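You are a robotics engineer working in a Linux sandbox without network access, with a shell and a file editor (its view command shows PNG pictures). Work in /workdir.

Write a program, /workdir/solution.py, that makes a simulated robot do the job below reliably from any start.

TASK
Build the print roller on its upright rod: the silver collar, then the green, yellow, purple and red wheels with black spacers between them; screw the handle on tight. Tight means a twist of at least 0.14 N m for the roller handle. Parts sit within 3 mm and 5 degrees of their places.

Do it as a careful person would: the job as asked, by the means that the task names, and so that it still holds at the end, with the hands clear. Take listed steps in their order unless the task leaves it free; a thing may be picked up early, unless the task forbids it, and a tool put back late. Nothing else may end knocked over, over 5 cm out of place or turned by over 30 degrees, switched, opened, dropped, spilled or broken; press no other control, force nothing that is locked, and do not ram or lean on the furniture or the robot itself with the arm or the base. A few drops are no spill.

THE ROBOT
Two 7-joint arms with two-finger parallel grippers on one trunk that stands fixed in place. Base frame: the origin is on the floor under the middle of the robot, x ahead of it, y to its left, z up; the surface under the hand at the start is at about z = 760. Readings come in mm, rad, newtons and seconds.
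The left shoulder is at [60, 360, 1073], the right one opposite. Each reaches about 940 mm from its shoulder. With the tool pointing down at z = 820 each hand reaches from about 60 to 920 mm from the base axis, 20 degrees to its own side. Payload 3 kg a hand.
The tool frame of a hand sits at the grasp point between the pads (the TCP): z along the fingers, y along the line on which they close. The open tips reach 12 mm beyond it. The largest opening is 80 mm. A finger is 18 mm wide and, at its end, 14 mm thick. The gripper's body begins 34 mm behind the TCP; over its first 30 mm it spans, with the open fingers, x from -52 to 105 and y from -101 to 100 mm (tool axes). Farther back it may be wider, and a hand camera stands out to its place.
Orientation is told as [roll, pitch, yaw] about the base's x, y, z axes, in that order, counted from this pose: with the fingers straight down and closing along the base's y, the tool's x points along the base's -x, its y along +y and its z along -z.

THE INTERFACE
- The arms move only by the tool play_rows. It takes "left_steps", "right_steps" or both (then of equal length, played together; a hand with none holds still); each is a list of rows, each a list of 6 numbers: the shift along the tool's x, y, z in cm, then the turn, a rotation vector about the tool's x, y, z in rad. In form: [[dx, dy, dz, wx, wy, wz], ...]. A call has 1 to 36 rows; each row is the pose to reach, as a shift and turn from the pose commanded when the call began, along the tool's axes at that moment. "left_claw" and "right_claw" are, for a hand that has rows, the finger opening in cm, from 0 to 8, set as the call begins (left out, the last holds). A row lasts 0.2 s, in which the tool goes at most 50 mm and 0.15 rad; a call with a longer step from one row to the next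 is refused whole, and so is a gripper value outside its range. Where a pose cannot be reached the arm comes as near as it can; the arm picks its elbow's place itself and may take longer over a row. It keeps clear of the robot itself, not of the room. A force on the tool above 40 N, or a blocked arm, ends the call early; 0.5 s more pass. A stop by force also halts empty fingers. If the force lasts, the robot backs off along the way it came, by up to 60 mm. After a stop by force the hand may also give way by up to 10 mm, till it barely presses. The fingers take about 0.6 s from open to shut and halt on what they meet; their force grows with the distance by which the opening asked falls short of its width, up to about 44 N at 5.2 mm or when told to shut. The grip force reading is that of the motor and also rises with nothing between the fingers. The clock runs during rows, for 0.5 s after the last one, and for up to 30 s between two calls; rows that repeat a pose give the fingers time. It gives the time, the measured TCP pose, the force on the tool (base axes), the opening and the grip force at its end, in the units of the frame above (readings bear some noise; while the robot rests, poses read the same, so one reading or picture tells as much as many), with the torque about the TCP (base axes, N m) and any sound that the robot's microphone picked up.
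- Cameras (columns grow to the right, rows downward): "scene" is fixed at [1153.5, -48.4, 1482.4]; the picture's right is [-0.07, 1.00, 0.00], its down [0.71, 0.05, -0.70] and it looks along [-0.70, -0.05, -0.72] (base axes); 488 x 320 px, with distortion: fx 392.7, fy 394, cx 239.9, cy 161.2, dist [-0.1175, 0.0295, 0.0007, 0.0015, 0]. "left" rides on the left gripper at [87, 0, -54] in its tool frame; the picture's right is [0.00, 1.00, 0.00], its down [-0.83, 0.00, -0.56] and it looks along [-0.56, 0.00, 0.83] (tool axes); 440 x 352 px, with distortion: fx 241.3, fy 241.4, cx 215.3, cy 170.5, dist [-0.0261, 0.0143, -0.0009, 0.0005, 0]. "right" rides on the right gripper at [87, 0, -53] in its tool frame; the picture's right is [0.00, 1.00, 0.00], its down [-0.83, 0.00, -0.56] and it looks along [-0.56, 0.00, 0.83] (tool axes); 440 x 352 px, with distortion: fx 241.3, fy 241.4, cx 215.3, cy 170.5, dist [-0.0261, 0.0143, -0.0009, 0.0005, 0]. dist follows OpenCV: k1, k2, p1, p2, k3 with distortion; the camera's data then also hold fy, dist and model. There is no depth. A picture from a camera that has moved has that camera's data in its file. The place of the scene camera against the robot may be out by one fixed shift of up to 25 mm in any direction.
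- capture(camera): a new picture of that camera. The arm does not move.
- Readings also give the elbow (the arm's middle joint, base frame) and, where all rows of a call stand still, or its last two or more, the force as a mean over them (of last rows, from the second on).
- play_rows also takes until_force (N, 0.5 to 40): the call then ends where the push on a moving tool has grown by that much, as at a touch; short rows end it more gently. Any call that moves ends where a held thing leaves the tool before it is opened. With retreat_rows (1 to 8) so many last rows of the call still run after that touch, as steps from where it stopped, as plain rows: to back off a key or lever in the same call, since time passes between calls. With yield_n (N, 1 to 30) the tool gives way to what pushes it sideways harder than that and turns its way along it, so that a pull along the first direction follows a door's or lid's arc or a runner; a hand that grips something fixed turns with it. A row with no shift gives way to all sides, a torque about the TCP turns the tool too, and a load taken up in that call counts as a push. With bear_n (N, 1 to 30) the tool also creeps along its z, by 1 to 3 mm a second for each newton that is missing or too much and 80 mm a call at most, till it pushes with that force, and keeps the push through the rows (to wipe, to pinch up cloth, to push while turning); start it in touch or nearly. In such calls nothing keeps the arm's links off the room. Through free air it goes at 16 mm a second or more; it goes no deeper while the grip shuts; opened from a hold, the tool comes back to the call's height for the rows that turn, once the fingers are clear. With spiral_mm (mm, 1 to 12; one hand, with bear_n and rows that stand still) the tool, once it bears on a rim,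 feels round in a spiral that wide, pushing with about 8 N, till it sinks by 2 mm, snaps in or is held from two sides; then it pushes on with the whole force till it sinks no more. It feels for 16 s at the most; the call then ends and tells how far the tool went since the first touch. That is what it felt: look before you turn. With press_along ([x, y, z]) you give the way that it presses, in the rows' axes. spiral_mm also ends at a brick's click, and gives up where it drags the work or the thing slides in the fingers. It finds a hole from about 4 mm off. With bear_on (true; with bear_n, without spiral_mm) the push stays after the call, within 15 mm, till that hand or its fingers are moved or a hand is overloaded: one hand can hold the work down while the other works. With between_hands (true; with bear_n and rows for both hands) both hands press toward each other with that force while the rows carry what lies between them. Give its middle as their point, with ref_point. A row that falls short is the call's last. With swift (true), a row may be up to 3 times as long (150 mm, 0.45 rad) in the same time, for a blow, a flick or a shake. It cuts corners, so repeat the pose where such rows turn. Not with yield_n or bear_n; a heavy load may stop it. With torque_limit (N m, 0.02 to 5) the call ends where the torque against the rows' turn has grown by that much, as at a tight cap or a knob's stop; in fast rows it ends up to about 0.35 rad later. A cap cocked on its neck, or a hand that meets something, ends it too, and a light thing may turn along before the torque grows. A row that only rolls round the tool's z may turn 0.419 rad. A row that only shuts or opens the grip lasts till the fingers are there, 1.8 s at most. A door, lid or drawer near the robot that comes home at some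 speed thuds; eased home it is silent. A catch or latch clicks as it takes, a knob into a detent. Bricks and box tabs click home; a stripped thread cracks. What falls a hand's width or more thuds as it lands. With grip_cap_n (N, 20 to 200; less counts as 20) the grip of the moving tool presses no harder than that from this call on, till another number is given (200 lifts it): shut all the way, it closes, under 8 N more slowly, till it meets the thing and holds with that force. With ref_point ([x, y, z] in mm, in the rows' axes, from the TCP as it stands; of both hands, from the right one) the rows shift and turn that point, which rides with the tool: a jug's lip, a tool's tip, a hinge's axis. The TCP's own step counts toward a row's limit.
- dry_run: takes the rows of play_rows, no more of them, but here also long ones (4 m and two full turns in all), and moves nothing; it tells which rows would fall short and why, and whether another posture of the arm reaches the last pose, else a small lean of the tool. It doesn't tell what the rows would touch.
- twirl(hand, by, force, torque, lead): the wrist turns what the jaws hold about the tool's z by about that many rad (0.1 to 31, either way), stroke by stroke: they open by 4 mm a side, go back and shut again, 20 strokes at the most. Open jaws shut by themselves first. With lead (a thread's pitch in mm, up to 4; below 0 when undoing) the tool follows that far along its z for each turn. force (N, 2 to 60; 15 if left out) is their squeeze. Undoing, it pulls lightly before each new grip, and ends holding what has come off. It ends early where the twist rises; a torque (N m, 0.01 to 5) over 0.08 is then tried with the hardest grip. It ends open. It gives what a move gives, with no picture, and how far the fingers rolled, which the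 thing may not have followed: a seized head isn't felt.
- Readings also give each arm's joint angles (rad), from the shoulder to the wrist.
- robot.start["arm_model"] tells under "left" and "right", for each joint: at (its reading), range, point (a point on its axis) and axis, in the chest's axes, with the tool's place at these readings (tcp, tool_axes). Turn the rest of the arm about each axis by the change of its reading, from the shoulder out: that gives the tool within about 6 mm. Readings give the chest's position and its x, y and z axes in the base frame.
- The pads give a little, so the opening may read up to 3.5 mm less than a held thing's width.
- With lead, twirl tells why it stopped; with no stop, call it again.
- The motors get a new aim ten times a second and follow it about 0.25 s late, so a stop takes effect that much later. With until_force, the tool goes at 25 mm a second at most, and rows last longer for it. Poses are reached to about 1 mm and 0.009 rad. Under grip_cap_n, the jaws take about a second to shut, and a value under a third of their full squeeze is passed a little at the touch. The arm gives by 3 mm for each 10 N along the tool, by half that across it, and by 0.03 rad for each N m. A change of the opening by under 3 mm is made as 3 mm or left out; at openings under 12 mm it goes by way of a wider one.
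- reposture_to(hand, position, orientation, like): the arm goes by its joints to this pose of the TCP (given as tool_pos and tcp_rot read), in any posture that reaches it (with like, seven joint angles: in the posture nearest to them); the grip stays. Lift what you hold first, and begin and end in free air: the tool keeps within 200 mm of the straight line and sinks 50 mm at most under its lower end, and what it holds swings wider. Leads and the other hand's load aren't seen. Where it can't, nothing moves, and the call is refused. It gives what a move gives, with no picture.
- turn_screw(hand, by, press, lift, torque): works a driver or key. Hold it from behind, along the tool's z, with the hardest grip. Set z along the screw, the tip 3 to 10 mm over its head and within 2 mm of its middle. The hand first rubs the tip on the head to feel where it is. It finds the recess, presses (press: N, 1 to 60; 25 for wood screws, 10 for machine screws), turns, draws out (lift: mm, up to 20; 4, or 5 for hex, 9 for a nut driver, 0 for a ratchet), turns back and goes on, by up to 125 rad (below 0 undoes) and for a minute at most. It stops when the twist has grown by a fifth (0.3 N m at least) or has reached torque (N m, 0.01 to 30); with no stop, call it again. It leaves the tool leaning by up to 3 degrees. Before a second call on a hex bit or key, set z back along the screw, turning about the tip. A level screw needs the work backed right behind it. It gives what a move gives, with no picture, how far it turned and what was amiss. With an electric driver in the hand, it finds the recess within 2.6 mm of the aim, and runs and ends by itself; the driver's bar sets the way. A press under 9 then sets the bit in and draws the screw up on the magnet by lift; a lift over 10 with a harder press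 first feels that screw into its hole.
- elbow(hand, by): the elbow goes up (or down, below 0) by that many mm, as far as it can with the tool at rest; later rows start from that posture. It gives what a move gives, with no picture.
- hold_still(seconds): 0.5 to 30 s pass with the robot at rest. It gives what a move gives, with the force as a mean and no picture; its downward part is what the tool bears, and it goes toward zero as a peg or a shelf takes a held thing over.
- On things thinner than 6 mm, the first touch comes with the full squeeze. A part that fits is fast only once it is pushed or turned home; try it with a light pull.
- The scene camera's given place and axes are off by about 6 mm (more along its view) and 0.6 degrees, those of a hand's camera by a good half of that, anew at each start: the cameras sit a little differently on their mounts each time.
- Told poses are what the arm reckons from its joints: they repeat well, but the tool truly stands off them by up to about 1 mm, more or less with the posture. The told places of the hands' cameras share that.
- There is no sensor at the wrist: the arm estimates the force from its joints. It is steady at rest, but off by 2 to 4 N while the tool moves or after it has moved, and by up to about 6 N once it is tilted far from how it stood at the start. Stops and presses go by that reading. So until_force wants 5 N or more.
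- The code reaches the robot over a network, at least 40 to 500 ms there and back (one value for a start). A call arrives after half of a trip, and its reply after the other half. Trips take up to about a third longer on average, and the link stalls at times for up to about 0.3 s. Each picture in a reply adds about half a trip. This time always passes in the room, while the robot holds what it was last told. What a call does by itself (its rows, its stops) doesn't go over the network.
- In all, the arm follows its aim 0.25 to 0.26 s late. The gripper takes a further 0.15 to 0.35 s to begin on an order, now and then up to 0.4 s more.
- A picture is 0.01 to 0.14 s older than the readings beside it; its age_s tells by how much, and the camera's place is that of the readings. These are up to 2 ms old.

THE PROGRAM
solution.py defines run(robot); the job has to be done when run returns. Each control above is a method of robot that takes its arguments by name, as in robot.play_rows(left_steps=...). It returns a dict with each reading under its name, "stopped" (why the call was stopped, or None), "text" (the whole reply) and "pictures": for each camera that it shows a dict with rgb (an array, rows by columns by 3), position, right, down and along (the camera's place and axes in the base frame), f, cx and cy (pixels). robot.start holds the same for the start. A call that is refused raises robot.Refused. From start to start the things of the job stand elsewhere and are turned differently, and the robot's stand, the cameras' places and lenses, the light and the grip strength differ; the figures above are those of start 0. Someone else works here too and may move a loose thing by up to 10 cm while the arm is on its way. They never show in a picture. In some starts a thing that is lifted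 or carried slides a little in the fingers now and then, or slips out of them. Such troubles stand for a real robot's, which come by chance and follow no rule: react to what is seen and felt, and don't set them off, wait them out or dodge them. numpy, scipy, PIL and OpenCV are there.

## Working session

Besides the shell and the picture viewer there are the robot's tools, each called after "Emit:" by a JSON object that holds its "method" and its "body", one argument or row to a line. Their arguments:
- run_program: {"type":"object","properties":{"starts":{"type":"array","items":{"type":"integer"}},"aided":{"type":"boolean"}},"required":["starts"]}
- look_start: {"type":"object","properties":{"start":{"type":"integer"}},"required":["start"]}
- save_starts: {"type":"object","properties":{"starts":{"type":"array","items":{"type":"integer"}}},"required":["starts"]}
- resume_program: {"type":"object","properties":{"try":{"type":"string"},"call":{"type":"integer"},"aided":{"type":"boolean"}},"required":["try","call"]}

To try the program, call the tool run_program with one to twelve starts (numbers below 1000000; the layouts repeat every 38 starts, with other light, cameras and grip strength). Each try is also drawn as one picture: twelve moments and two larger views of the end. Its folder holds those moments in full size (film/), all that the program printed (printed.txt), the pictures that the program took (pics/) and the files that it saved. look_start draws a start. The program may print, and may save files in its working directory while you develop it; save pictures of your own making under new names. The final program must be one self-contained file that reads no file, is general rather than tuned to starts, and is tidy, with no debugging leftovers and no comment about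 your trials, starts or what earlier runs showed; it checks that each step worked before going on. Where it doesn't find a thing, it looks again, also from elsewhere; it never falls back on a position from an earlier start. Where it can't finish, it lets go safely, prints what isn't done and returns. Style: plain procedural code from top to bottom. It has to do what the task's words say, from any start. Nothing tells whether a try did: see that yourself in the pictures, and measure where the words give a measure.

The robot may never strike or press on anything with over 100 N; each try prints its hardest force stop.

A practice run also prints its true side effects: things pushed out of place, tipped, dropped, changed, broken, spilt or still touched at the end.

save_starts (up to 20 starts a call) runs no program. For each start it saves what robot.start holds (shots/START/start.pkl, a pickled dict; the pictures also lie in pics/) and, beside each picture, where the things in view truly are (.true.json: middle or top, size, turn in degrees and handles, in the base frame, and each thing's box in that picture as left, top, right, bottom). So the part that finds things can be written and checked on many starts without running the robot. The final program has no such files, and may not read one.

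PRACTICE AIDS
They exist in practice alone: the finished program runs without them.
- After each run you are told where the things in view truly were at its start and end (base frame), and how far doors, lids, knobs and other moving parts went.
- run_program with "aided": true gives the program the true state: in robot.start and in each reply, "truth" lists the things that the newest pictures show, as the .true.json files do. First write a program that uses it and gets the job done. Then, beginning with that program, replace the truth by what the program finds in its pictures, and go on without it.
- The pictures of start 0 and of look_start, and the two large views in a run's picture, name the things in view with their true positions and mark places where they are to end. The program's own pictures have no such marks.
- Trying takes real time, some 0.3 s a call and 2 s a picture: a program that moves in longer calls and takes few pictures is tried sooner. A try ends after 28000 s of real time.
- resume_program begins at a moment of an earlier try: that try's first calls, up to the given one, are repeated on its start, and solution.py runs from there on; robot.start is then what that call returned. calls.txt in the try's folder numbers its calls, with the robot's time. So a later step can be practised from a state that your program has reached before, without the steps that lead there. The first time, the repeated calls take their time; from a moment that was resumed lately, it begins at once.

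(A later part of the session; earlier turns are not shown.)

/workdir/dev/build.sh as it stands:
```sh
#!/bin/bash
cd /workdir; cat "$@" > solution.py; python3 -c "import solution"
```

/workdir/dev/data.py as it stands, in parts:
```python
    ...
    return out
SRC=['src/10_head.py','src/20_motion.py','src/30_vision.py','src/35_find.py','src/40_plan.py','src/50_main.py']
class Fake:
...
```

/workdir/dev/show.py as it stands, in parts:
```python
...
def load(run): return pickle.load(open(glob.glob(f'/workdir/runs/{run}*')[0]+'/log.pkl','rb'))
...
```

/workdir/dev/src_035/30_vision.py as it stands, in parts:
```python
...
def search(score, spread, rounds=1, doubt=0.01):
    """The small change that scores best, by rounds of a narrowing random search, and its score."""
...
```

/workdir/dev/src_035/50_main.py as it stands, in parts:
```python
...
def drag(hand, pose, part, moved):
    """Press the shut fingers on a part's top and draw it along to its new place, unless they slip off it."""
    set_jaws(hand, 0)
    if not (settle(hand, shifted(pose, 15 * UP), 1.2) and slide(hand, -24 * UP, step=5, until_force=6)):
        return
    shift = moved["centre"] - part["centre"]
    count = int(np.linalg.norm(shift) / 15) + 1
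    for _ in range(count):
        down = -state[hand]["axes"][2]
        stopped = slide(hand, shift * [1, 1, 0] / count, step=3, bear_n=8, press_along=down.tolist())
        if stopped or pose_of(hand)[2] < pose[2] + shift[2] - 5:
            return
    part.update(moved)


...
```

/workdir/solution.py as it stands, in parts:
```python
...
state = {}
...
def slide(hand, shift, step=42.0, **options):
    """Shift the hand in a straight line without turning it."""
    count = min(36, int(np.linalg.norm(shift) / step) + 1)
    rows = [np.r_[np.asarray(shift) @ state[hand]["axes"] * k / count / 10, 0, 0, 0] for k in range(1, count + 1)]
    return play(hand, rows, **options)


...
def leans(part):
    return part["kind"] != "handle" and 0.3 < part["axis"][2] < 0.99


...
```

View /workdir/runs/035_start90/film.png

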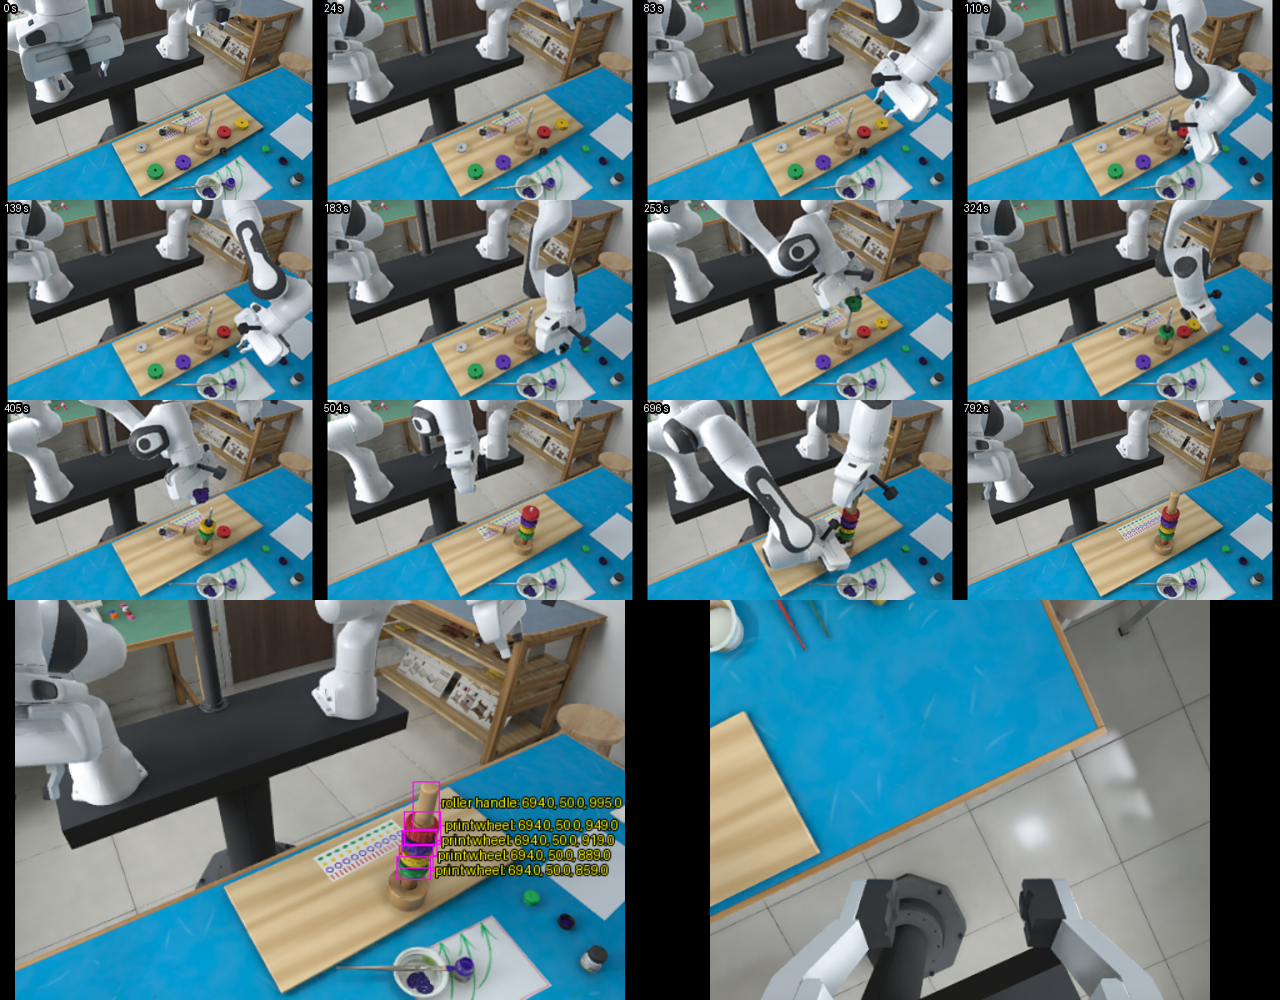

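```bash
cd /workdir; python3 - <<'E'
p='src/50_main.py'; s=open(p).read()
old='''    count = int(np.linalg.norm(shift) / 15) + 1
    for _ in range(count):
        down = -state[hand]["axes"][2]
        stopped = slide(hand, shift * [1, 1, 0] / count, step=3, bear_n=8, press_along=down.tolist())
'''
new='''    count, step = int(np.linalg.norm(shift) / 15) + 1, 1.5 if leans(part) else 3.0
    for _ in range(count):
        down = -state[hand]["axes"][2]
        stopped = slide(hand, shift * [1, 1, 0] / count, step=step, bear_n=8, press_along=down.tolist())
'''
assert old in s
open(p,'w').write(s.replace(old,new))
E
dev/build.sh src/*.py; wc -l solution.py; grep -c "truth\|open(" solution.py; python3 -m pyflakes solution.py 2>&1 | head; awk 'length>120' solution.py | wc -l; md5sum solution.py; cp -r src dev/src_036
```

```text
1440 solution.py
0
python3.13: No module named pyflakes
0
7bdd19d04f50718c8e8f6b860d012898  solution.py
```

Emit:
{"method": "run_program", "body": {
  "starts": [26,27,28,29,30,31,32,33,34,35,36,37]
}}

```text
start 26: the program ran to its end; ended at 671 s after 300 calls; force stops 0; side effects: none; picture: runs/036_start26/film.png
truly, at the start (base frame, mm): collar middle [684.0, -234.0, 774.0], turned 5.0 degrees; print wheel middle [745.0, -250.0, 779.0], turned -90.0 degrees; spacer ring middle [625.0, 57.0, 774.0], turned 8.0 degrees; print wheel middle [726.0, 242.0, 776.0], turned 22.0 degrees; spacer ring middle [697.0, -335.0, 772.0], turned -12.0 degrees; print wheel middle [745.0, -160.0, 779.0], turned -90.0 degrees; spacer ring middle [552.0, -38.0, 772.0], turned -98.0 degrees; print wheel middle [742.0, 26.0, 779.0], turned -80.0 degrees; roller handle middle [569.0, -166.0, 782.0], turned 51.0 degrees; roller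 rod middle [745.0, -50.0, 870.0], turned -90.0 degrees; roller work board middle [675.0, -50.0, 782.0], turned -90.0 degrees; bottle cap middle [870.0, 150.0, 766.0], turned -90.0 degrees; paint jar lid middle [940.0, 165.0, 765.0], turned -70.0 degrees; blank drawing sheet middle [895.0, 335.0, 760.0], its own corners [[814.0, 434.0, 760.0], [829.0, 225.0, 760.0], [976.0, 235.0, 760.0], [962.0, 445.0, 760.0]], 100% lying open; violet paint jar middle [905.0, -67.0, 779.0], turned -98.0 degrees
truly, at the end (base frame, mm): print wheel middle [745.0, -50.0, 859.0], turned -142.0 degrees; print wheel middle [745.0, -49.0, 889.0], turned -138.0 degrees; print wheel middle [745.0, -50.0, 919.0], turned -151.0 degrees; print wheel middle [745.0, -50.0, 949.0], turned 107.0 degrees; roller handle middle [745.0, -50.0, 995.0], turned -164.0 degrees
Done: the roller is built and its handle is tightened to about 0.35 N m.

start 27: the program ran to its end; ended at 608 s after 274 calls; force stops 0; side effects: none; picture: runs/036_start27/film.png
truly, at the start (base frame, mm): collar middle [535.0, -195.0, 774.0], turned -90.0 degrees; print wheel middle [645.0, -200.0, 779.0], turned -90.0 degrees; spacer ring middle [509.0, 115.0, 774.0], turned 59.0 degrees; print wheel middle [642.0, 222.0, 779.0], turned 79.0 degrees; spacer ring middle [453.0, -237.0, 772.0], turned 89.0 degrees; print wheel middle [662.0, -97.0, 779.0], turned -101.0 degrees; spacer ring middle [524.0, 235.0, 774.0], turned 171.0 degrees; print wheel middle [646.0, 77.0, 779.0], turned -110.0 degrees; roller handle middle [513.0, -96.0, 784.0], turned -66.0 degrees; roller rod middle [645.0, 0.0, 870.0], turned -90.0 degrees; wide flat paintbrush middle [763.0, -120.0, 794.0],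 turned 65.0 degrees; roller work board middle [575.0, 0.0, 782.0], turned -90.0 degrees; spare mixing cup middle [810.0, -305.0, 775.0], turned -50.0 degrees; mixing cup middle [782.0, -86.0, 775.0], turned -90.0 degrees; bottle cap middle [770.0, 200.0, 766.0], turned -90.0 degrees; round paintbrush middle [822.0, -400.0, 771.0], turned 0.0 degrees
truly, at the end (base frame, mm): print wheel middle [645.0, 0.0, 859.0], turned -96.0 degrees; spacer ring middle [645.0, 0.0, 904.0], turned 31.0 degrees; print wheel middle [645.0, 0.0, 889.0], turned 39.0 degrees; spacer ring middle [645.0, 0.0, 934.0], turned -100.0 degrees; print wheel middle [645.0, 0.0, 919.0], turned -137.0 degrees; print wheel middle [645.0, 1.0, 949.0], turned -68.0 degrees; roller handle middle [645.0, 0.0, 995.0], turned -142.0 degrees; sponge middle [780.0, -560.0, 776.0]
truly, parts that move: spare paint drawer slides from 0 (shut) to 320 (open) mm: 0 at the start, 0 to 0 on the way, 0 at the end
Done: the roller is built and its handle is tightened to about 0.43 N m.

start 28: the program ran to its end; ended at 572 s after 269 calls; force stops 0; side effects: none; picture: runs/036_start28/film.png
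truly, at the start (base frame, mm): collar middle [535.0, -195.0, 774.0], turned -90.0 degrees; print wheel middle [645.0, -200.0, 779.0], turned -90.0 degrees; spacer ring middle [493.0, 24.0, 774.0], turned -30.0 degrees; print wheel middle [640.0, 200.0, 779.0], turned -90.0 degrees; spacer ring middle [485.0, -109.0, 774.0], turned -48.0 degrees; print wheel middle [661.0, -104.0, 779.0], turned -142.0 degrees; spacer ring middle [517.0, 179.0, 774.0], turned -66.0 degrees; print wheel middle [635.0, 110.0, 779.0], turned -90.0 degrees; roller handle middle [474.0, -277.0, 782.0], turned 177.0 degrees; roller rod middle [645.0, 0.0, 870.0], turned -90.0 degrees; roller work board middle [575.0, 0.0, 782.0], turned -90.0 degrees; bottle cap middle [770.0, 200.0, 766.0], turned -90.0 degrees; wide flat paintbrush middle [763.0, -120.0, 794.0], turned 65.0 degrees; violet paint jar middle [805.0, -17.0, 779.0], turned -98.0 degrees; spare mixing cup middle [810.0, -305.0, 775.0], turned -50.0 degrees; grass painting middle [811.0, -1.0, 760.0], its own corners [[737.0, 103.0, 760.0], [740.0, -108.0, 760.0], [888.0, -105.0, 760.0], [887.0, 105.0, 760.0]], 100% lying open
truly, at the end (base frame, mm): print wheel middle [644.0, 0.0, 949.0], turned -105.0 degrees; roller handle middle [645.0, 0.0, 995.0], turned 75.0 degrees; sponge middle [780.0, -560.0, 776.0]
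truly, parts that move: pen drawer slides from 0 (shut) to 320 (open) mm: 0 at the start, 0 to 0 on the way, 0 at the end; spare paint drawer slides from 0 (shut) to 320 (open) mm: 0 at the start, 0 to 0 on the way, 0 at the end
Done: the roller is built and its handle is tightened to about 0.43 N m.

start 29: the program ran to its end; ended at 622 s after 289 calls; force stops 0; side effects: none; picture: runs/036_start29/film.png
truly, at the start (base frame, mm): collar middle [485.0, -195.0, 774.0], turned -90.0 degrees; print wheel middle [595.0, -200.0, 779.0], turned -90.0 degrees; spacer ring middle [437.0, 80.0, 774.0], turned -164.0 degrees; print wheel middle [591.0, 229.0, 779.0], turned -73.0 degrees; spacer ring middle [517.0, 63.0, 774.0], turned 169.0 degrees; print wheel middle [595.0, -110.0, 779.0], turned -90.0 degrees; spacer ring middle [487.0, -48.0, 774.0], turned 1.0 degrees; print wheel middle [585.0, 110.0, 779.0], turned -90.0 degrees; roller handle middle [423.0, -79.0, 784.0], turned 103.0 degrees; roller rod middle [595.0, 0.0, 870.0], turned -90.0 degrees; roller work board middle [525.0, 0.0, 782.0], turned -90.0 degrees; wide flat paintbrush middle [713.0, -120.0, 794.0], turned 65.0 degrees; bottle cap middle [720.0, 200.0, 766.0], turned -90.0 degrees; spare mixing cup middle [760.0, -305.0, 775.0], turned -50.0 degrees; mixing cup middle [732.0, -86.0, 775.0], turned -90.0 degrees; round paintbrush middle [772.0, -400.0, 771.0], turned 0.0 degrees
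truly, at the end (base frame, mm): print wheel middle [596.0, 0.0, 859.0], turned -114.0 degrees; print wheel middle [596.0, 0.0, 889.0], turned -113.0 degrees; print wheel middle [596.0, 0.0, 919.0], turned -114.0 degrees; print wheel middle [596.0, 0.0, 949.0], turned -107.0 degrees; roller handle middle [596.0, 0.0, 995.0], turned 89.0 degrees; sponge middle [730.0, -560.0, 776.0]; blank drawing sheet middle [745.0, 385.0, 760.0], its own corners [[664.0, 485.0, 760.0], [679.0, 275.0, 760.0], [826.0, 285.0, 760.0], [811.0, 495.0, 760.0]], 100% lying open; fine liner brush middle [771.0, -440.0, 770.0], turned 0.0 degrees; round paintbrush middle [772.0, -400.0, 771.0], turned 0.0 degrees; spare mixing cup middle [760.0, -305.0, 775.0], turned -50.0 degrees
Done: the roller is built and its handle is tightened to about 0.33 N m.

start 30: the program ran to its end; ended at 627 s after 304 calls; force stops 0; side effects: none; picture: runs/036_start30/film.png
truly, at the start (base frame, mm): collar middle [574.0, -185.0, 774.0], turned 143.0 degrees; print wheel middle [645.0, -200.0, 779.0], turned -90.0 degrees; spacer ring middle [489.0, -47.0, 774.0], turned -67.0 degrees; print wheel middle [640.0, 200.0, 779.0], turned -90.0 degrees; spacer ring middle [452.0, 190.0, 772.0], turned 157.0 degrees; print wheel middle [645.0, -110.0, 779.0], turned -90.0 degrees; spacer ring middle [525.0, 195.0, 774.0], turned 1.0 degrees; print wheel middle [663.0, 81.0, 779.0], turned -112.0 degrees; roller handle middle [570.0, -43.0, 784.0], turned -174.0 degrees; bottle cap middle [770.0, 200.0, 766.0], turned -90.0 degrees; roller rod middle [645.0, 0.0, 870.0], turned -90.0 degrees; blank drawing sheet middle [795.0, 385.0, 760.0], its own corners [[714.0, 485.0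, 760.0], [729.0, 275.0, 760.0], [876.0, 285.0, 760.0], [861.0, 495.0, 760.0]], 100% lying open; roller work board middle [575.0, 0.0, 782.0], turned -90.0 degrees; paint jar lid middle [840.0, 215.0, 765.0], turned -70.0 degrees; wide flat paintbrush middle [763.0, -120.0, 794.0], turned 65.0 degrees; paint jar lid middle [915.0, 185.0, 794.0], turned -80.0 degrees
truly, at the end (base frame, mm): print wheel middle [645.0, 0.0, 859.0], turned -60.0 degrees; print wheel middle [645.0, -1.0, 889.0], turned -143.0 degrees; spacer ring middle [645.0, 0.0, 934.0], turned -178.0 degrees; print wheel middle [645.0, 0.0, 919.0], turned -139.0 degrees; print wheel middle [645.0, 0.0, 949.0], turned -74.0 degrees; roller handle middle [645.0, 0.0, 995.0], turned -169.0 degrees; sponge middle [780.0, -560.0, 776.0]
truly, parts that move: pen drawer slides from 0 (shut) to 320 (open) mm: 0 at the start, 0 to 0 on the way, 0 at the end
Done: the roller is built and its handle is tightened to about 0.30 N m.

start 31: the program ran to its end; ended at 619 s after 289 calls; force stops 0; side effects: none; picture: runs/036_start31/film.png
truly, at the start (base frame, mm): collar middle [585.0, -295.0, 774.0], turned -90.0 degrees; print wheel middle [695.0, -300.0, 779.0], turned -90.0 degrees; spacer ring middle [609.0, -100.0, 774.0], turned 2.0 degrees; print wheel middle [672.0, 169.0, 779.0], turned -142.0 degrees; spacer ring middle [554.0, -225.0, 774.0], turned 73.0 degrees; print wheel middle [679.0, -192.0, 779.0], turned 15.0 degrees; spacer ring middle [619.0, -4.0, 774.0], turned 143.0 degrees; print wheel middle [699.0, 13.0, 779.0], turned 95.0 degrees; roller handle middle [554.0, -358.0, 784.0], turned -3.0 degrees; roller work board middle [625.0, -100.0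, 782.0], turned -90.0 degrees; roller rod middle [695.0, -100.0, 870.0], turned -90.0 degrees
truly, at the end (base frame, mm): print wheel middle [697.0, -100.0, 859.0], turned -114.0 degrees; print wheel middle [697.0, -100.0, 889.0], turned 169.0 degrees; print wheel middle [697.0, -100.0, 919.0], turned -26.0 degrees; print wheel middle [696.0, -100.0, 949.0], turned 78.0 degrees; roller handle middle [696.0, -100.0, 995.0], turned -152.0 degrees
Done: the roller is built and its handle is tightened to about 0.43 N m.

start 32: the program ran to its end; ended at 702 s after 283 calls; force stops 0; side effects: none; picture: runs/036_start32/film.png
truly, at the start (base frame, mm): collar middle [508.0, -237.0, 774.0], turned 168.0 degrees; print wheel middle [595.0, -250.0, 779.0], turned -90.0 degrees; spacer ring middle [468.0, -133.0, 774.0], turned 147.0 degrees; print wheel middle [590.0, 150.0, 779.0], turned -90.0 degrees; spacer ring middle [464.0, -294.0, 774.0], turned 77.0 degrees; print wheel middle [612.0, -155.0, 779.0], turned 17.0 degrees; spacer ring middle [423.0, -6.0, 774.0], turned 34.0 degrees; print wheel middle [585.0, 60.0, 779.0], turned -90.0 degrees; roller handle middle [410.0, -195.0, 784.0], turned 86.0 degrees; roller rod middle [595.0, -50.0, 870.0], turned -90.0 degrees; violet paint jar middle [755.0, -67.0, 779.0], turned -98.0 degrees; bottle cap middle [720.0, 150.0, 766.0], turned -90.0 degrees; grass painting middle [761.0, -50.0, 760.0], its own corners [[687.0, 53.0, 760.0], [690.0, -158.0, 760.0], [838.0, -154.0, 760.0], [837.0, 55.0, 760.0]], 100% lying open; wide flat paintbrush middle [713.0, -170.0, 794.0], turned 65.0 degrees; mixing cup middle [732.0, -136.0, 775.0], turned -90.0 degrees; roller work board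 middle [525.0, -50.0, 782.0], turned -90.0 degrees
truly, at the end (base frame, mm): print wheel middle [595.0, -50.0, 859.0], turned -76.0 degrees; print wheel middle [595.0, -50.0, 889.0], turned -162.0 degrees; print wheel middle [595.0, -50.0, 919.0], turned -46.0 degrees; print wheel middle [595.0, -50.0, 949.0], turned -98.0 degrees; roller handle middle [595.0, -50.0, 995.0], turned 100.0 degrees; postcard-size canvas board middle [715.0, 575.0, 762.0], turned -95.0 degrees; sponge middle [730.0, -610.0, 776.0]; fine liner brush middle [771.0, -490.0, 770.0], turned 0.0 degrees; spare mixing cup middle [760.0, -355.0, 775.0], turned -50.0 degrees; round paintbrush middle [772.0, -450.0, 771.0], turned 0.0 degrees; blank drawing sheet middle [745.0, 335.0, 760.0], its own corners [[664.0, 435.0, 760.0], [679.0, 225.0, 760.0], [826.0, 235.0, 760.0], [811.0, 445.0, 760.0]], 100% lying open
Done: the roller is built and its handle is tightened to about 0.57 N m.

start 33: the program ran to its end; ended at 679 s after 274 calls; force stops 0; side effects: none; picture: runs/036_start33/film.png
truly, at the start (base frame, mm): collar middle [585.0, -295.0, 774.0], turned -90.0 degrees; print wheel middle [676.0, -290.0, 779.0], turned -160.0 degrees; spacer ring middle [611.0, -161.0, 774.0], turned -68.0 degrees; print wheel middle [703.0, 156.0, 779.0], turned -157.0 degrees; spacer ring middle [522.0, -66.0, 774.0], turned -96.0 degrees; print wheel middle [695.0, -210.0, 779.0], turned -90.0 degrees; spacer ring middle [568.0, 30.0, 774.0], turned -79.0 degrees; print wheel middle [704.0, -1.0, 779.0], turned 12.0 degrees; roller handle middle [548.0, -219.0, 784.0], turned -86.0 degrees; roller rod middle [695.0, -100.0, 870.0], turned -90.0 degrees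; wide flat paintbrush middle [813.0, -220.0, 794.0], turned 65.0 degrees; roller work board middle [625.0, -100.0, 782.0], turned -90.0 degrees; spare mixing cup middle [860.0, -405.0, 775.0], turned -50.0 degrees
truly, at the end (base frame, mm): print wheel middle [696.0, -99.0, 859.0], turned -102.0 degrees; print wheel middle [696.0, -99.0, 889.0], turned 174.0 degrees; print wheel middle [696.0, -100.0, 919.0], turned -105.0 degrees; print wheel middle [696.0, -100.0, 949.0], turned 15.0 degrees; roller handle middle [695.0, -99.0, 995.0], turned -134.0 degrees
Done: the roller is built and its handle is tightened to about 0.32 N m.

start 34: the program ran to its end; ended at 575 s after 280 calls; force stops 0; side effects: none; picture: runs/036_start34/film.png
truly, at the start (base frame, mm): collar middle [635.0, -195.0, 774.0], turned -90.0 degrees; print wheel middle [745.0, -200.0, 779.0], turned -90.0 degrees; spacer ring middle [656.0, 225.0, 774.0], turned -4.0 degrees; print wheel middle [725.0, 272.0, 779.0], turned -4.0 degrees; spacer ring middle [559.0, -222.0, 774.0], turned 145.0 degrees; print wheel middle [742.0, -100.0, 779.0], turned 108.0 degrees; spacer ring middle [801.0, 258.0, 770.0], turned 104.0 degrees; print wheel middle [748.0, 106.0, 779.0], turned 171.0 degrees; roller handle middle [601.0, 42.0, 784.0], turned -119.0 degrees; roller rod middle [745.0, 0.0, 870.0], turned -90.0 degrees; roller work board middle [675.0, 0.0, 782.0], turned -90.0 degrees; wide flat paintbrush middle [863.0, -120.0, 794.0], turned 65.0 degrees
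truly, at the end (base frame, mm): print wheel middle [745.0, 0.0, 859.0], turned -112.0 degrees; print wheel middle [745.0, 0.0, 889.0], turned -57.0 degrees; print wheel middle [745.0, 0.0, 919.0], turned 69.0 degrees; print wheel middle [745.0, 0.0, 949.0], turned 153.0 degrees; roller handle middle [745.0, 0.0, 995.0], turned -146.0 degrees
Done: the roller is built and its handle is tightened to about 0.35 N m.

start 35: the program ran to its end; ended at 753 s after 295 calls; force stops 0; side effects: none; picture: runs/036_start35/film.png
truly, at the start (base frame, mm): collar middle [529.0, -81.0, 774.0], turned -69.0 degrees; print wheel middle [595.0, -100.0, 779.0], turned -90.0 degrees; spacer ring middle [436.0, 287.0, 774.0], turned 36.0 degrees; print wheel middle [580.0, 286.0, 779.0], turned -4.0 degrees; spacer ring middle [472.0, -15.0, 774.0], turned 5.0 degrees; print wheel middle [595.0, -10.0, 779.0], turned -90.0 degrees; spacer ring middle [539.0, 370.0, 774.0], turned 120.0 degrees; print wheel middle [596.0, 176.0, 779.0], turned -2.0 degrees; roller handle middle [478.0, 46.0, 784.0], turned -92.0 degrees; wide flat paintbrush middle [713.0, -20.0, 794.0], turned 65.0 degrees; roller rod middle [595.0, 100.0, 870.0], turned -90.0 degrees; mixing cup middle [732.0, 14.0, 775.0], turned -90.0 degrees; spare mixing cup middle [760.0, -205.0, 775.0], turned -50.0 degrees; violet paint jar middle [755.0, 83.0, 779.0], turned -98.0 degrees; round paintbrush middle [772.0, -300.0, 771.0], turned 0.0 degrees; roller work board middle [525.0, 100.0, 782.0], turned -90.0 degrees
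truly, at the end (base frame, mm): print wheel middle [595.0, 100.0, 859.0], turned -172.0 degrees; print wheel middle [595.0, 100.0, 889.0], turned -60.0 degrees; print wheel middle [594.0, 100.0, 919.0], turned -128.0 degrees; print wheel middle [595.0, 100.0, 949.0], turned 36.0 degrees; roller handle middle [595.0, 100.0, 995.0], turned -120.0 degrees; sponge middle [730.0, -460.0, 776.0]; blank drawing sheet middle [745.0, 485.0, 760.0], its own corners [[664.0, 585.0, 760.0], [679.0, 375.0, 760.0], [826.0, 385.0, 760.0], [811.0, 595.0, 760.0]], 100% lying open; bottle cap middle [720.0, 300.0, 766.0], turned -90.0 degrees; fine liner brush middle [771.0, -340.0, 770.0], turned 0.0 degrees
Done: the roller is built and its handle is tightened to about 0.36 N m.

start 36: the program ran to its end; ended at 574 s after 277 calls; force stops 0; side effects: none; picture: runs/036_start36/film.png
truly, at the start (base frame, mm): collar middle [635.0, -195.0, 774.0], turned -90.0 degrees; print wheel middle [745.0, -200.0, 779.0], turned -90.0 degrees; spacer ring middle [668.0, -50.0, 774.0], turned 137.0 degrees; print wheel middle [740.0, 200.0, 779.0], turned -90.0 degrees; spacer ring middle [610.0, 190.0, 774.0], turned -7.0 degrees; print wheel middle [761.0, -125.0, 779.0], turned -176.0 degrees; spacer ring middle [575.0, 60.0, 774.0], turned -82.0 degrees; print wheel middle [734.0, 79.0, 779.0], turned -130.0 degrees; roller handle middle [574.0, -358.0, 775.0], turned 82.0 degrees; roller rod middle [745.0, 0.0, 870.0], turned -90.0 degrees; roller work board middle [675.0, 0.0, 782.0], turned -90.0 degrees
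truly, at the end (base frame, mm): print wheel middle [745.0, 0.0, 859.0], turned -38.0 degrees; spacer ring middle [745.0, 0.0, 934.0], turned 144.0 degrees; print wheel middle [744.0, 0.0, 889.0], turned -119.0 degrees; print wheel middle [745.0, 0.0, 919.0], turned 159.0 degrees; spacer ring middle [745.0, 0.0, 904.0], turned -96.0 degrees; print wheel middle [745.0, 0.0, 949.0], turned -87.0 degrees; roller handle middle [745.0, 0.0, 995.0], turned -111.0 degrees
Done: the roller is built and its handle is tightened to about 0.39 N m.

start 37: the program ran to its end; ended at 684 s after 290 calls; force stops 0; side effects: none; picture: runs/036_start37/film.png
truly, at the start (base frame, mm): collar middle [608.0, -249.0, 774.0], turned 10.0 degrees; print wheel middle [695.0, -250.0, 779.0], turned -90.0 degrees; spacer ring middle [509.0, 77.0, 774.0], turned 1.0 degrees; print wheel middle [683.0, 213.0, 779.0], turned -161.0 degrees; spacer ring middle [536.0, -275.0, 774.0], turned -112.0 degrees; print wheel middle [695.0, -160.0, 779.0], turned -90.0 degrees; spacer ring middle [566.0, 10.0, 774.0], turned 158.0 degrees; print wheel middle [685.0, 60.0, 779.0], turned -90.0 degrees; roller handle middle [539.0, -198.0, 784.0], turned -125.0 degrees; roller rod middle [695.0, -50.0, 870.0], turned -90.0 degrees; roller work board middle [625.0, -50.0, 782.0], turned -90.0 degrees
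truly, at the end (base frame, mm): print wheel middle [696.0, -50.0, 859.0], turned -114.0 degrees; print wheel middle [696.0, -50.0, 889.0], turned 140.0 degrees; print wheel middle [696.0, -50.0, 919.0], turned -127.0 degrees; print wheel middle [695.0, -50.0, 949.0], turned -106.0 degrees; roller handle middle [695.0, -50.0, 995.0], turned -139.0 degrees
Done: the roller is built and its handle is tightened to about 0.39 N m.
```

```bash
cd /workdir; ls runs/036_start28/film; python3 - <<'E'
from PIL import Image
import glob
for f in sorted(glob.glob('runs/036_start28/film/*'))[-3:]:
    print(f, Image.open(f).size if f.endswith('png') or f.endswith('jpg') else '')
E
```

```text
00_0s.png
01_24s.png
02_68s.png
03_96s.png
04_126s.png
05_161s.png
06_192s.png
07_243s.png
08_303s.png
09_385s.png
10_485s.png
11_572s.png
runs/036_start28/film/09_385s.png (640, 400)
runs/036_start28/film/10_485s.png (640, 400)
runs/036_start28/film/11_572s.png (640, 400)
```

View /workdir/runs/036_start28/film.png

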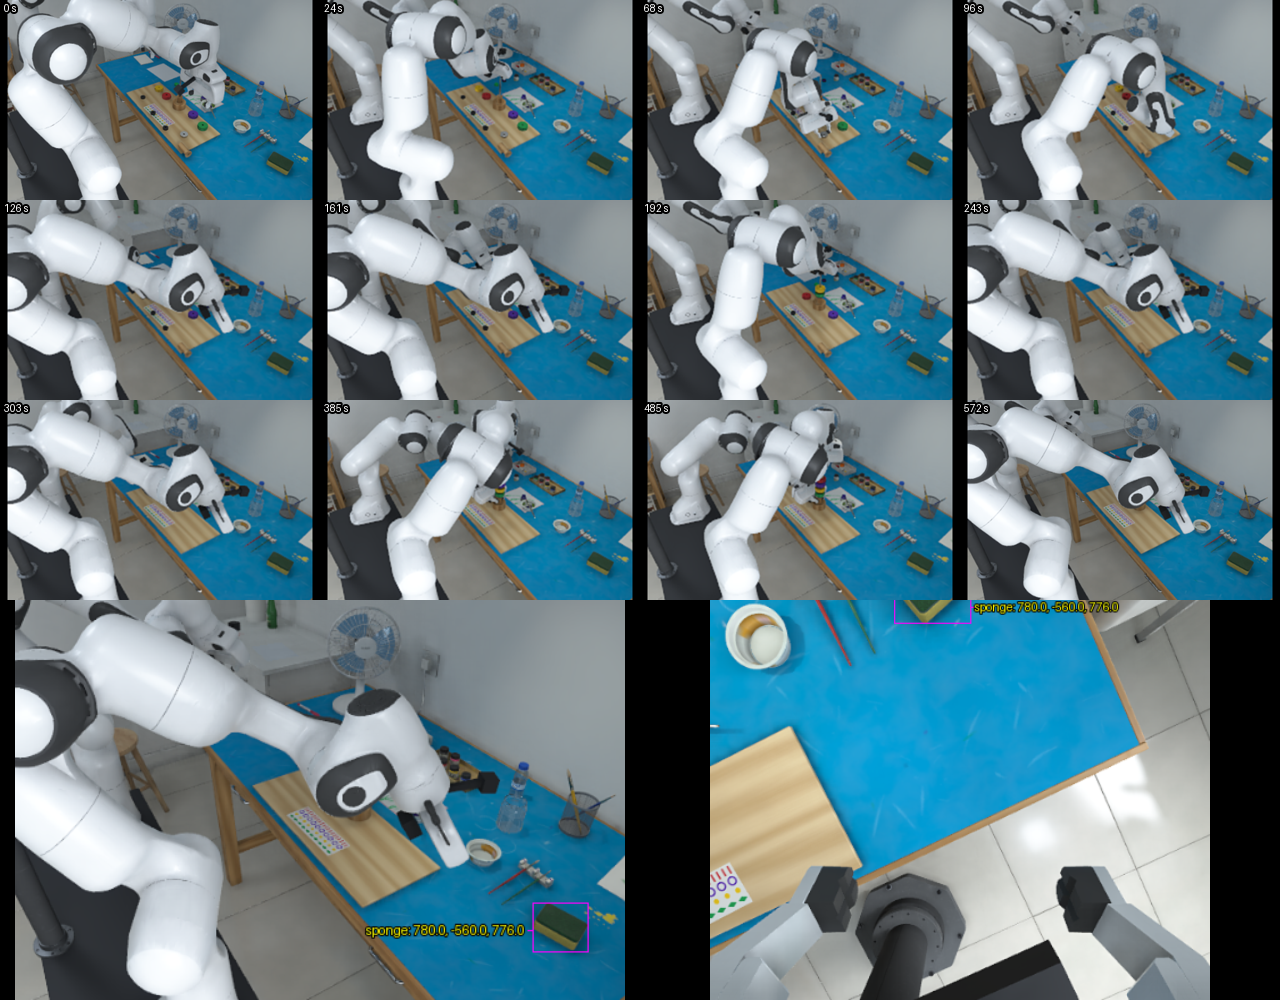

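```bash
cd /workdir; python3 - <<'E'
import cv2,glob,numpy as np
tiles=[]
for s in range(26,38):
    fs=sorted(glob.glob(f'runs/036_start{s}/film/*.png')); best=None
    for f in fs[::-1][:3]:
        im=cv2.imread(f); h,sa,v=cv2.split(cv2.cvtColor(im,cv2.COLOR_BGR2HSV).astype(int))
        m=lambda c,w,l:((abs((h*2-c+180)%360-180)<w)&(sa>l)&(v>40)).astype(np.float32)
        R=np.minimum.reduce([cv2.blur(k,(31,61)) for k in(m(0,12,150),m(262,25,100),m(46,12,180),m(140,22,120))])
        y,x=np.unravel_index(R.argmax(),R.shape)
        if best is None or R.max()>1.6*best[0]: best=(R.max(),im,x,y,f)
    _,im,x,y,f=best
    c=cv2.resize(cv2.getRectSubPix(im,(70,130),(float(x),float(y)-5)),None,fx=3,fy=3,interpolation=cv2.INTER_CUBIC)
    cv2.putText(c,f'{s} {f.split("/")[-1][:-4]}',(4,16),0,0.55,(255,255,255),2); tiles.append(c)
cv2.imwrite('/tmp/ends.png',np.vstack([np.hstack(tiles[:6]),np.hstack(tiles[6:])]))
E
```

```text
(no output)
```

View /tmp/ends.png

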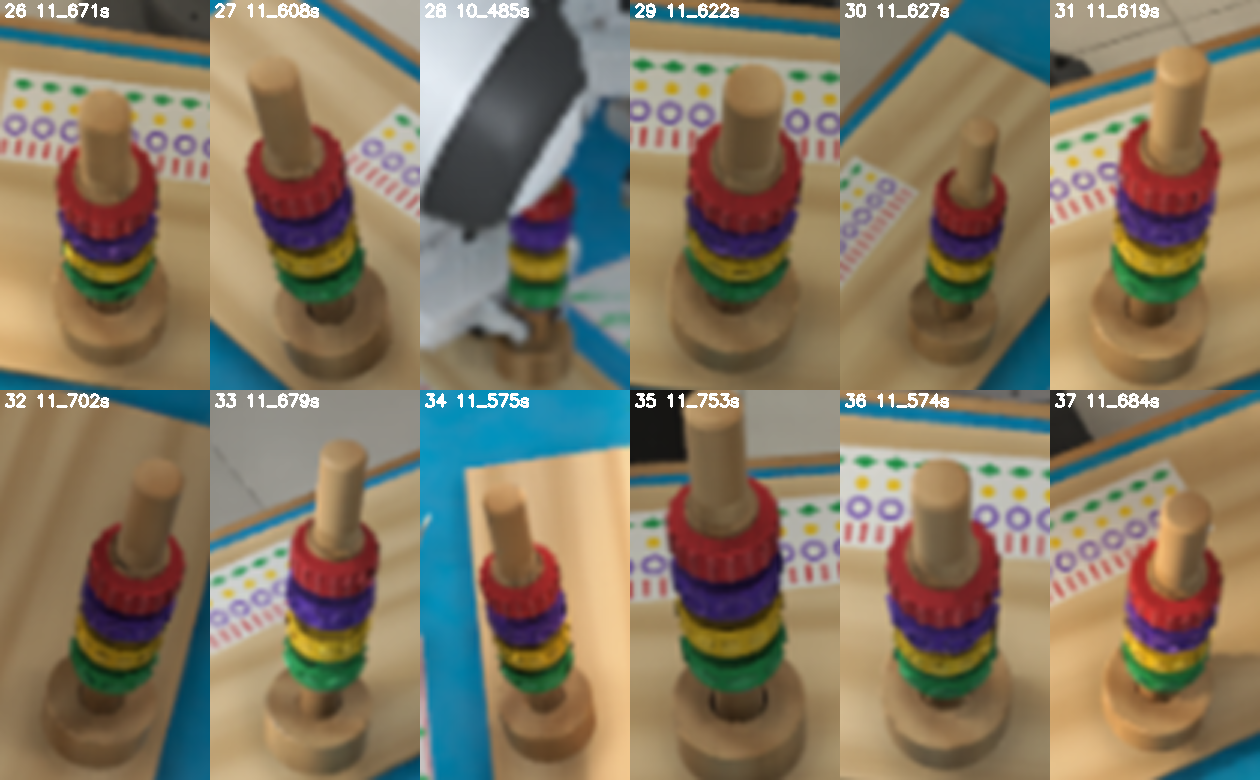

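```bash
cd /workdir; head -12 runs/036_start26/calls.txt | cut -c1-220; echo; cat runs/036_start*/calls.txt | sed 's/[-0-9.]\+/N/g' | cut -c1-160 | sort | uniq -c | sort -rn | head -30; ls runs/036_start26
```

```text
1 5.0 s play_rows
2 6.6 s play_rows
3 11.8 s play_rows
4 15.3 s play_rows
5 15.5 s capture
6 18.0 s play_rows
7 20.5 s play_rows
8 20.7 s capture
9 24.6 s play_rows
10 24.8 s capture
11 28.9 s play_rows
12 32.3 s play_rows

   2805 N N s play_rows
    608 N N s capture
     11 N N s reposture_to
calls.txt
film
film.png
pics
printed.txt
solution.py
```

```bash
cd /workdir; cat runs/036_start26/pics/005_*.json | head -c 700; echo; python3 - <<'E'
import glob,json,numpy as np,os
for s in range(26,38):
    fs=sorted(f for f in glob.glob(f'runs/036_start{s}/pics/*.json') if not os.path.basename(f).startswith('000'))
    J=[json.load(open(f)) for f in fs]
    P=np.array([j.get('position') or j.get('pos') for j in J]); rod=P[2]
    out=''
    for f,p in list(zip(fs,P))[7:]:
        near=np.linalg.norm(p[:2]-rod[:2])<40 and p[2]>1000
        h=os.path.basename(f)[4]
        out+=('R' if near else ('^' if p[2]>1000 else h))
    print(s,len(fs),out)
E
```

```text
26 52 rrRRrrRRllRRllRRrrRRrrRRrrRRlllllRRrrrrRRRRRR
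27 49 rrRRrrRRllRRllRRllRRrrRRrrRRrrRRrrrrRRRRRR
28 49 rrRRrrRRllRRllRRrrRRrrRRllRRllRRllllRRRRRR
29 51 rrRRrrRRllRRllRRllRRrrRRrrrrRRllRRllllRRRRRR
30 55 rrRRrrrrRRrrRRllRRllRRrrRRll^llRRrrRRrrrrrRRRRRR
31 52 rrRRrrRRrrRRllRRrrrrRRrrRR^rrRRllRRrrrrRRRRRR
32 49 rrRRrrRRrrRRllRRrrRRllRRrrRRllRRllllRRRRRR
33 49 rrRRrrRRrrRRllRRllRRrrRRrrRRllRRrrrrRRRRRR
34 49 rrRRrrRRllRRllRRrrRRrrRRllRRllRRrrrrRRRRRR
35 54 rrRRrrllRRllRRllRRllllRRrrRR^llRRrrRRrrrrRRRRRR
36 49 rrRRrrRRllRRllRRllRRrrRRrrRRrrRRrrrrRRRRRR
37 50 rrRRrrRRllRRlllRRllRRrrRRrrRRllRRrrrrRRRRRRcat: 'runs/036_start26/pics/005_*.json': No such file or directory
```

```bash
cd /workdir; python3 - <<'E'
import glob,json,numpy as np,os,cv2
def seq(s): return sorted(f for f in glob.glob(f'runs/036_start{s}/pics/*.png') if not os.path.basename(f).startswith('000'))[7:]
rows=[]
for s,a,n in((26,28,6),(29,24,6),(30,4,6),(30,26,6),(31,16,6),(35,4,6),(35,16,6),(37,12,5)):
    T=[]
    for f in seq(s)[a:a+n]:
        im=cv2.resize(cv2.imread(f),(220,176),interpolation=cv2.INTER_AREA); cv2.putText(im,f'{s} {os.path.basename(f)[:-4]}',(3,14),0,0.45,(255,255,255),2); cv2.putText(im,f'{s} {os.path.basename(f)[:-4]}',(3,14),0,0.45,(0,0,0),1); T.append(im)
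    T+=[np.zeros_like(T[0])]*(6-len(T)); rows.append(np.hstack(T))
cv2.imwrite('/tmp/extra.png',np.vstack(rows))
E
```

```text
(no output)
```

View /tmp/extra.png

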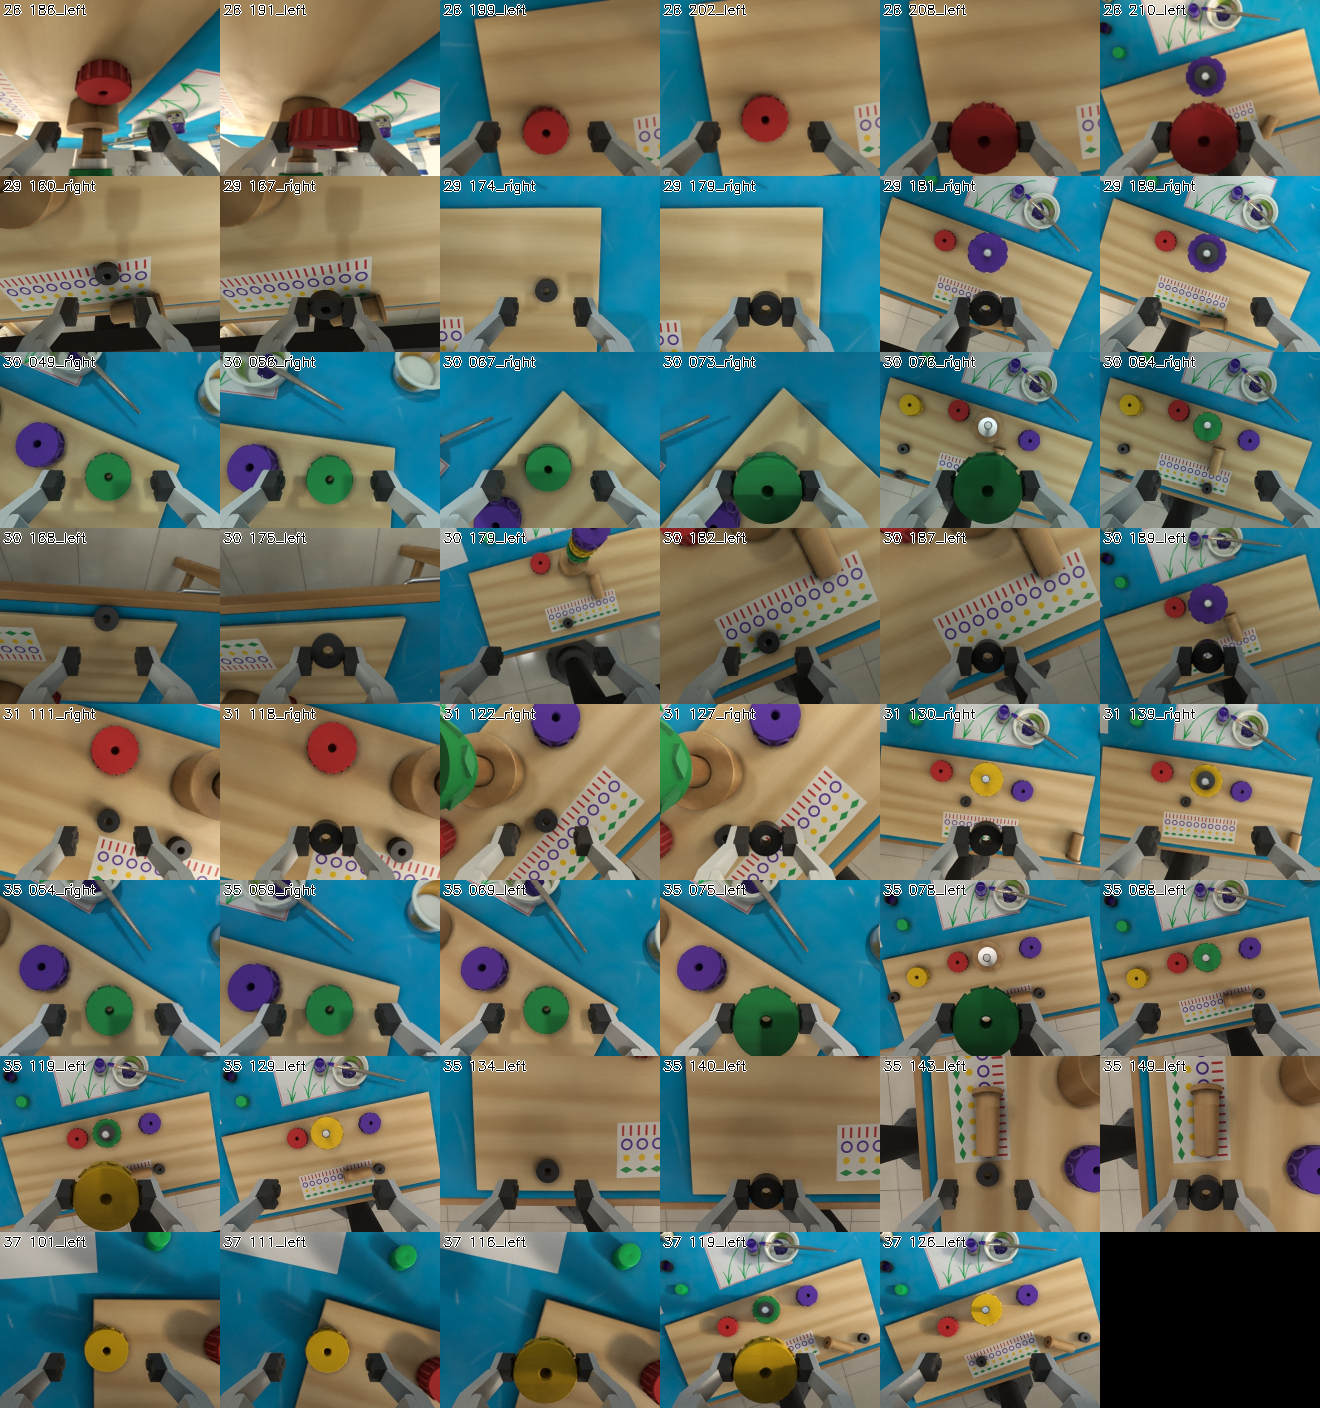

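```bash
cd /workdir; cat runs/0{23,26,29,30,35}_start*/dbg.txt | grep -o "STOP .*" | sed 's/[-0-9.]\+/N/g' | cut -c1-110 | sort | uniq -c | sort -rn | head; python3 - <<'E'
import glob,re,collections
tot=collections.Counter(); n=0
for f in sorted(glob.glob('runs/02[369]_start*/dbg.txt')+glob.glob('runs/03[05]_start*/dbg.txt')):
    L=open(f).read().split('\n'); grip=None; k=0; n+=1
    for i,l in enumerate(L):
        if l.startswith('GRIP'): grip=l
        if 'set_jaws<pinch' in l and 'slide<pinch' in L[i-1] and grip: k+=1; tot[grip.split()[1]]+=1
        if 'STOP' in l and re.search('left the|leaves|no longer|slipped|lost',l):
            print(f.split('/')[1],'lift',k,grip.split()[1],re.search(r'\[.*?\]',grip).group(0),'|',l.split()[3][:18],re.search(r'\[.*?\]',l).group(0),re.search(r'STOP stopped in (row \d+)',l).group(1))
print(n,tot)
E
```

```text
    112 STOP stopped in row N (right hand): the force on the tool changed by as much as was asked; the commanded pose 
     83 STOP stopped in row N (left hand): the force on the tool changed by as much as was asked; the commanded pose n
     47 STOP stopped in row N (right hand): the torque grew by the amount asked; the commanded pose is now the measure
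     47 STOP stopped in row N (left hand): the torque grew by the amount asked; the commanded pose is now the measured
      8 STOP stopped in row N (left hand): the held thing left the tool; the commanded pose is now the measured one ['
      4 STOP stopped in row N (right hand): the held thing left the tool; the commanded pose is now the measured one [
      4 STOP stopped in row N (left hand): the held thing left the tool; the commanded pose is now the measured one 
      4 STOP stopped in row N (left hand): the force on the tool passed its limit at N N (the readings are from after 
      1 STOP stopped in row N (right hand): the held thing left the tool; the commanded pose is now the measured one 
023_start24 lift 1 collar [585.69, -95.64, 785.1, 3.42, 0.52] | put_on_rod<add [585.0, -96.0, 972.8] row 4
023_start9 lift 5 yellow [640.95, 249.44, 785.1, -3.14, 0.52] | put_on_rod<add [625.1, 181.9, 1022.8] row 8
026_start1 lift 3 green [644.44, -301.32, 785.27, 2.3, 0.75] | put_on_rod<add [643.2, -300.8, 967.0] row 4
026_start1 lift 6 yellow [639.84, 98.22, 785.04, -3.7, 0.52] | put_on_rod<add [631.5, 69.2, 1024.3] row 7
026_start20 lift 5 spacer [577.24, -76.53, 785.09, 3.42, 0.52] | put_on_rod<add [578.6, -77.4, 981.7] row 5
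026_start40 lift 3 spacer [724.27, 220.46, 785.09, -3.14, 0.52] | put_on_rod<add [744.2, 10.2, 1018.4] row 12
026_start56 lift 6 yellow [690.02, 198.3, 784.12, -1.61, 0.26] | put_on_rod<add [689.5, 198.8, 986.7] row 5
029_start49 lift 2 green [794.9, -149.69, 785.28, 3.56, 0.75] | put_on_rod<add [775.6, -71.5, 1023.7] row 9
029_start49 lift 8 spacer [685.2, 123.24, 785.09, -3.28, 0.52] | put_on_rod<add [746.0, 59.0, 1018.0] row 9
029_start62 lift 4 yellow [705.65, 311.23, 785.09, -2.72, 0.52] | slide<pinch<take [705.1, 311.3, 824.5] row 1
029_start62 lift 11 handle [573.26, 95.65, 787.2, 1.98, 0.52] | set_down<add [572.9, 95.3, 1002.9] row 5
030_start101 lift 7 purple [678.8, 119.74, 785.17, -3.28, 0.52] | put_on_rod<add [679.2, 118.3, 1021.3] row 6
030_start76 lift 5 yellow [751.24, 92.22, 785.09, -3.28, 0.52] | put_on_rod<add [748.1, 85.0, 1022.3] row 6
030_start85 lift 12 red [616.32, 137.62, 785.25, -3.56, 0.52] | put_on_rod<add [611.3, 120.6, 1022.2] row 6
030_start88 lift 4 yellow [601.96, 302.07, 785.09, -3.0, 0.52] | put_on_rod<add [601.8, 302.3, 832.5] row 1
035_start42 lift 4 yellow [628.77, 272.6, 785.09, -3.0, 0.52] | put_on_rod<add [627.8, 273.1, 1016.3] row 5
035_start90 lift 5 yellow [688.47, 251.22, 785.11, -2.44, 0.52] | put_on_rod<add [673.4, 183.4, 1022.8] row 8
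60 Counter({'spacer': 204, 'handle': 128, 'yellow': 69, 'collar': 67, 'red': 63, 'green': 62, 'purple': 62})
```

```bash
cd /workdir; cp solution.py dev/final_036.py; dev/build.sh src/*.py dev/shim.py
```

```text
(no output)
```

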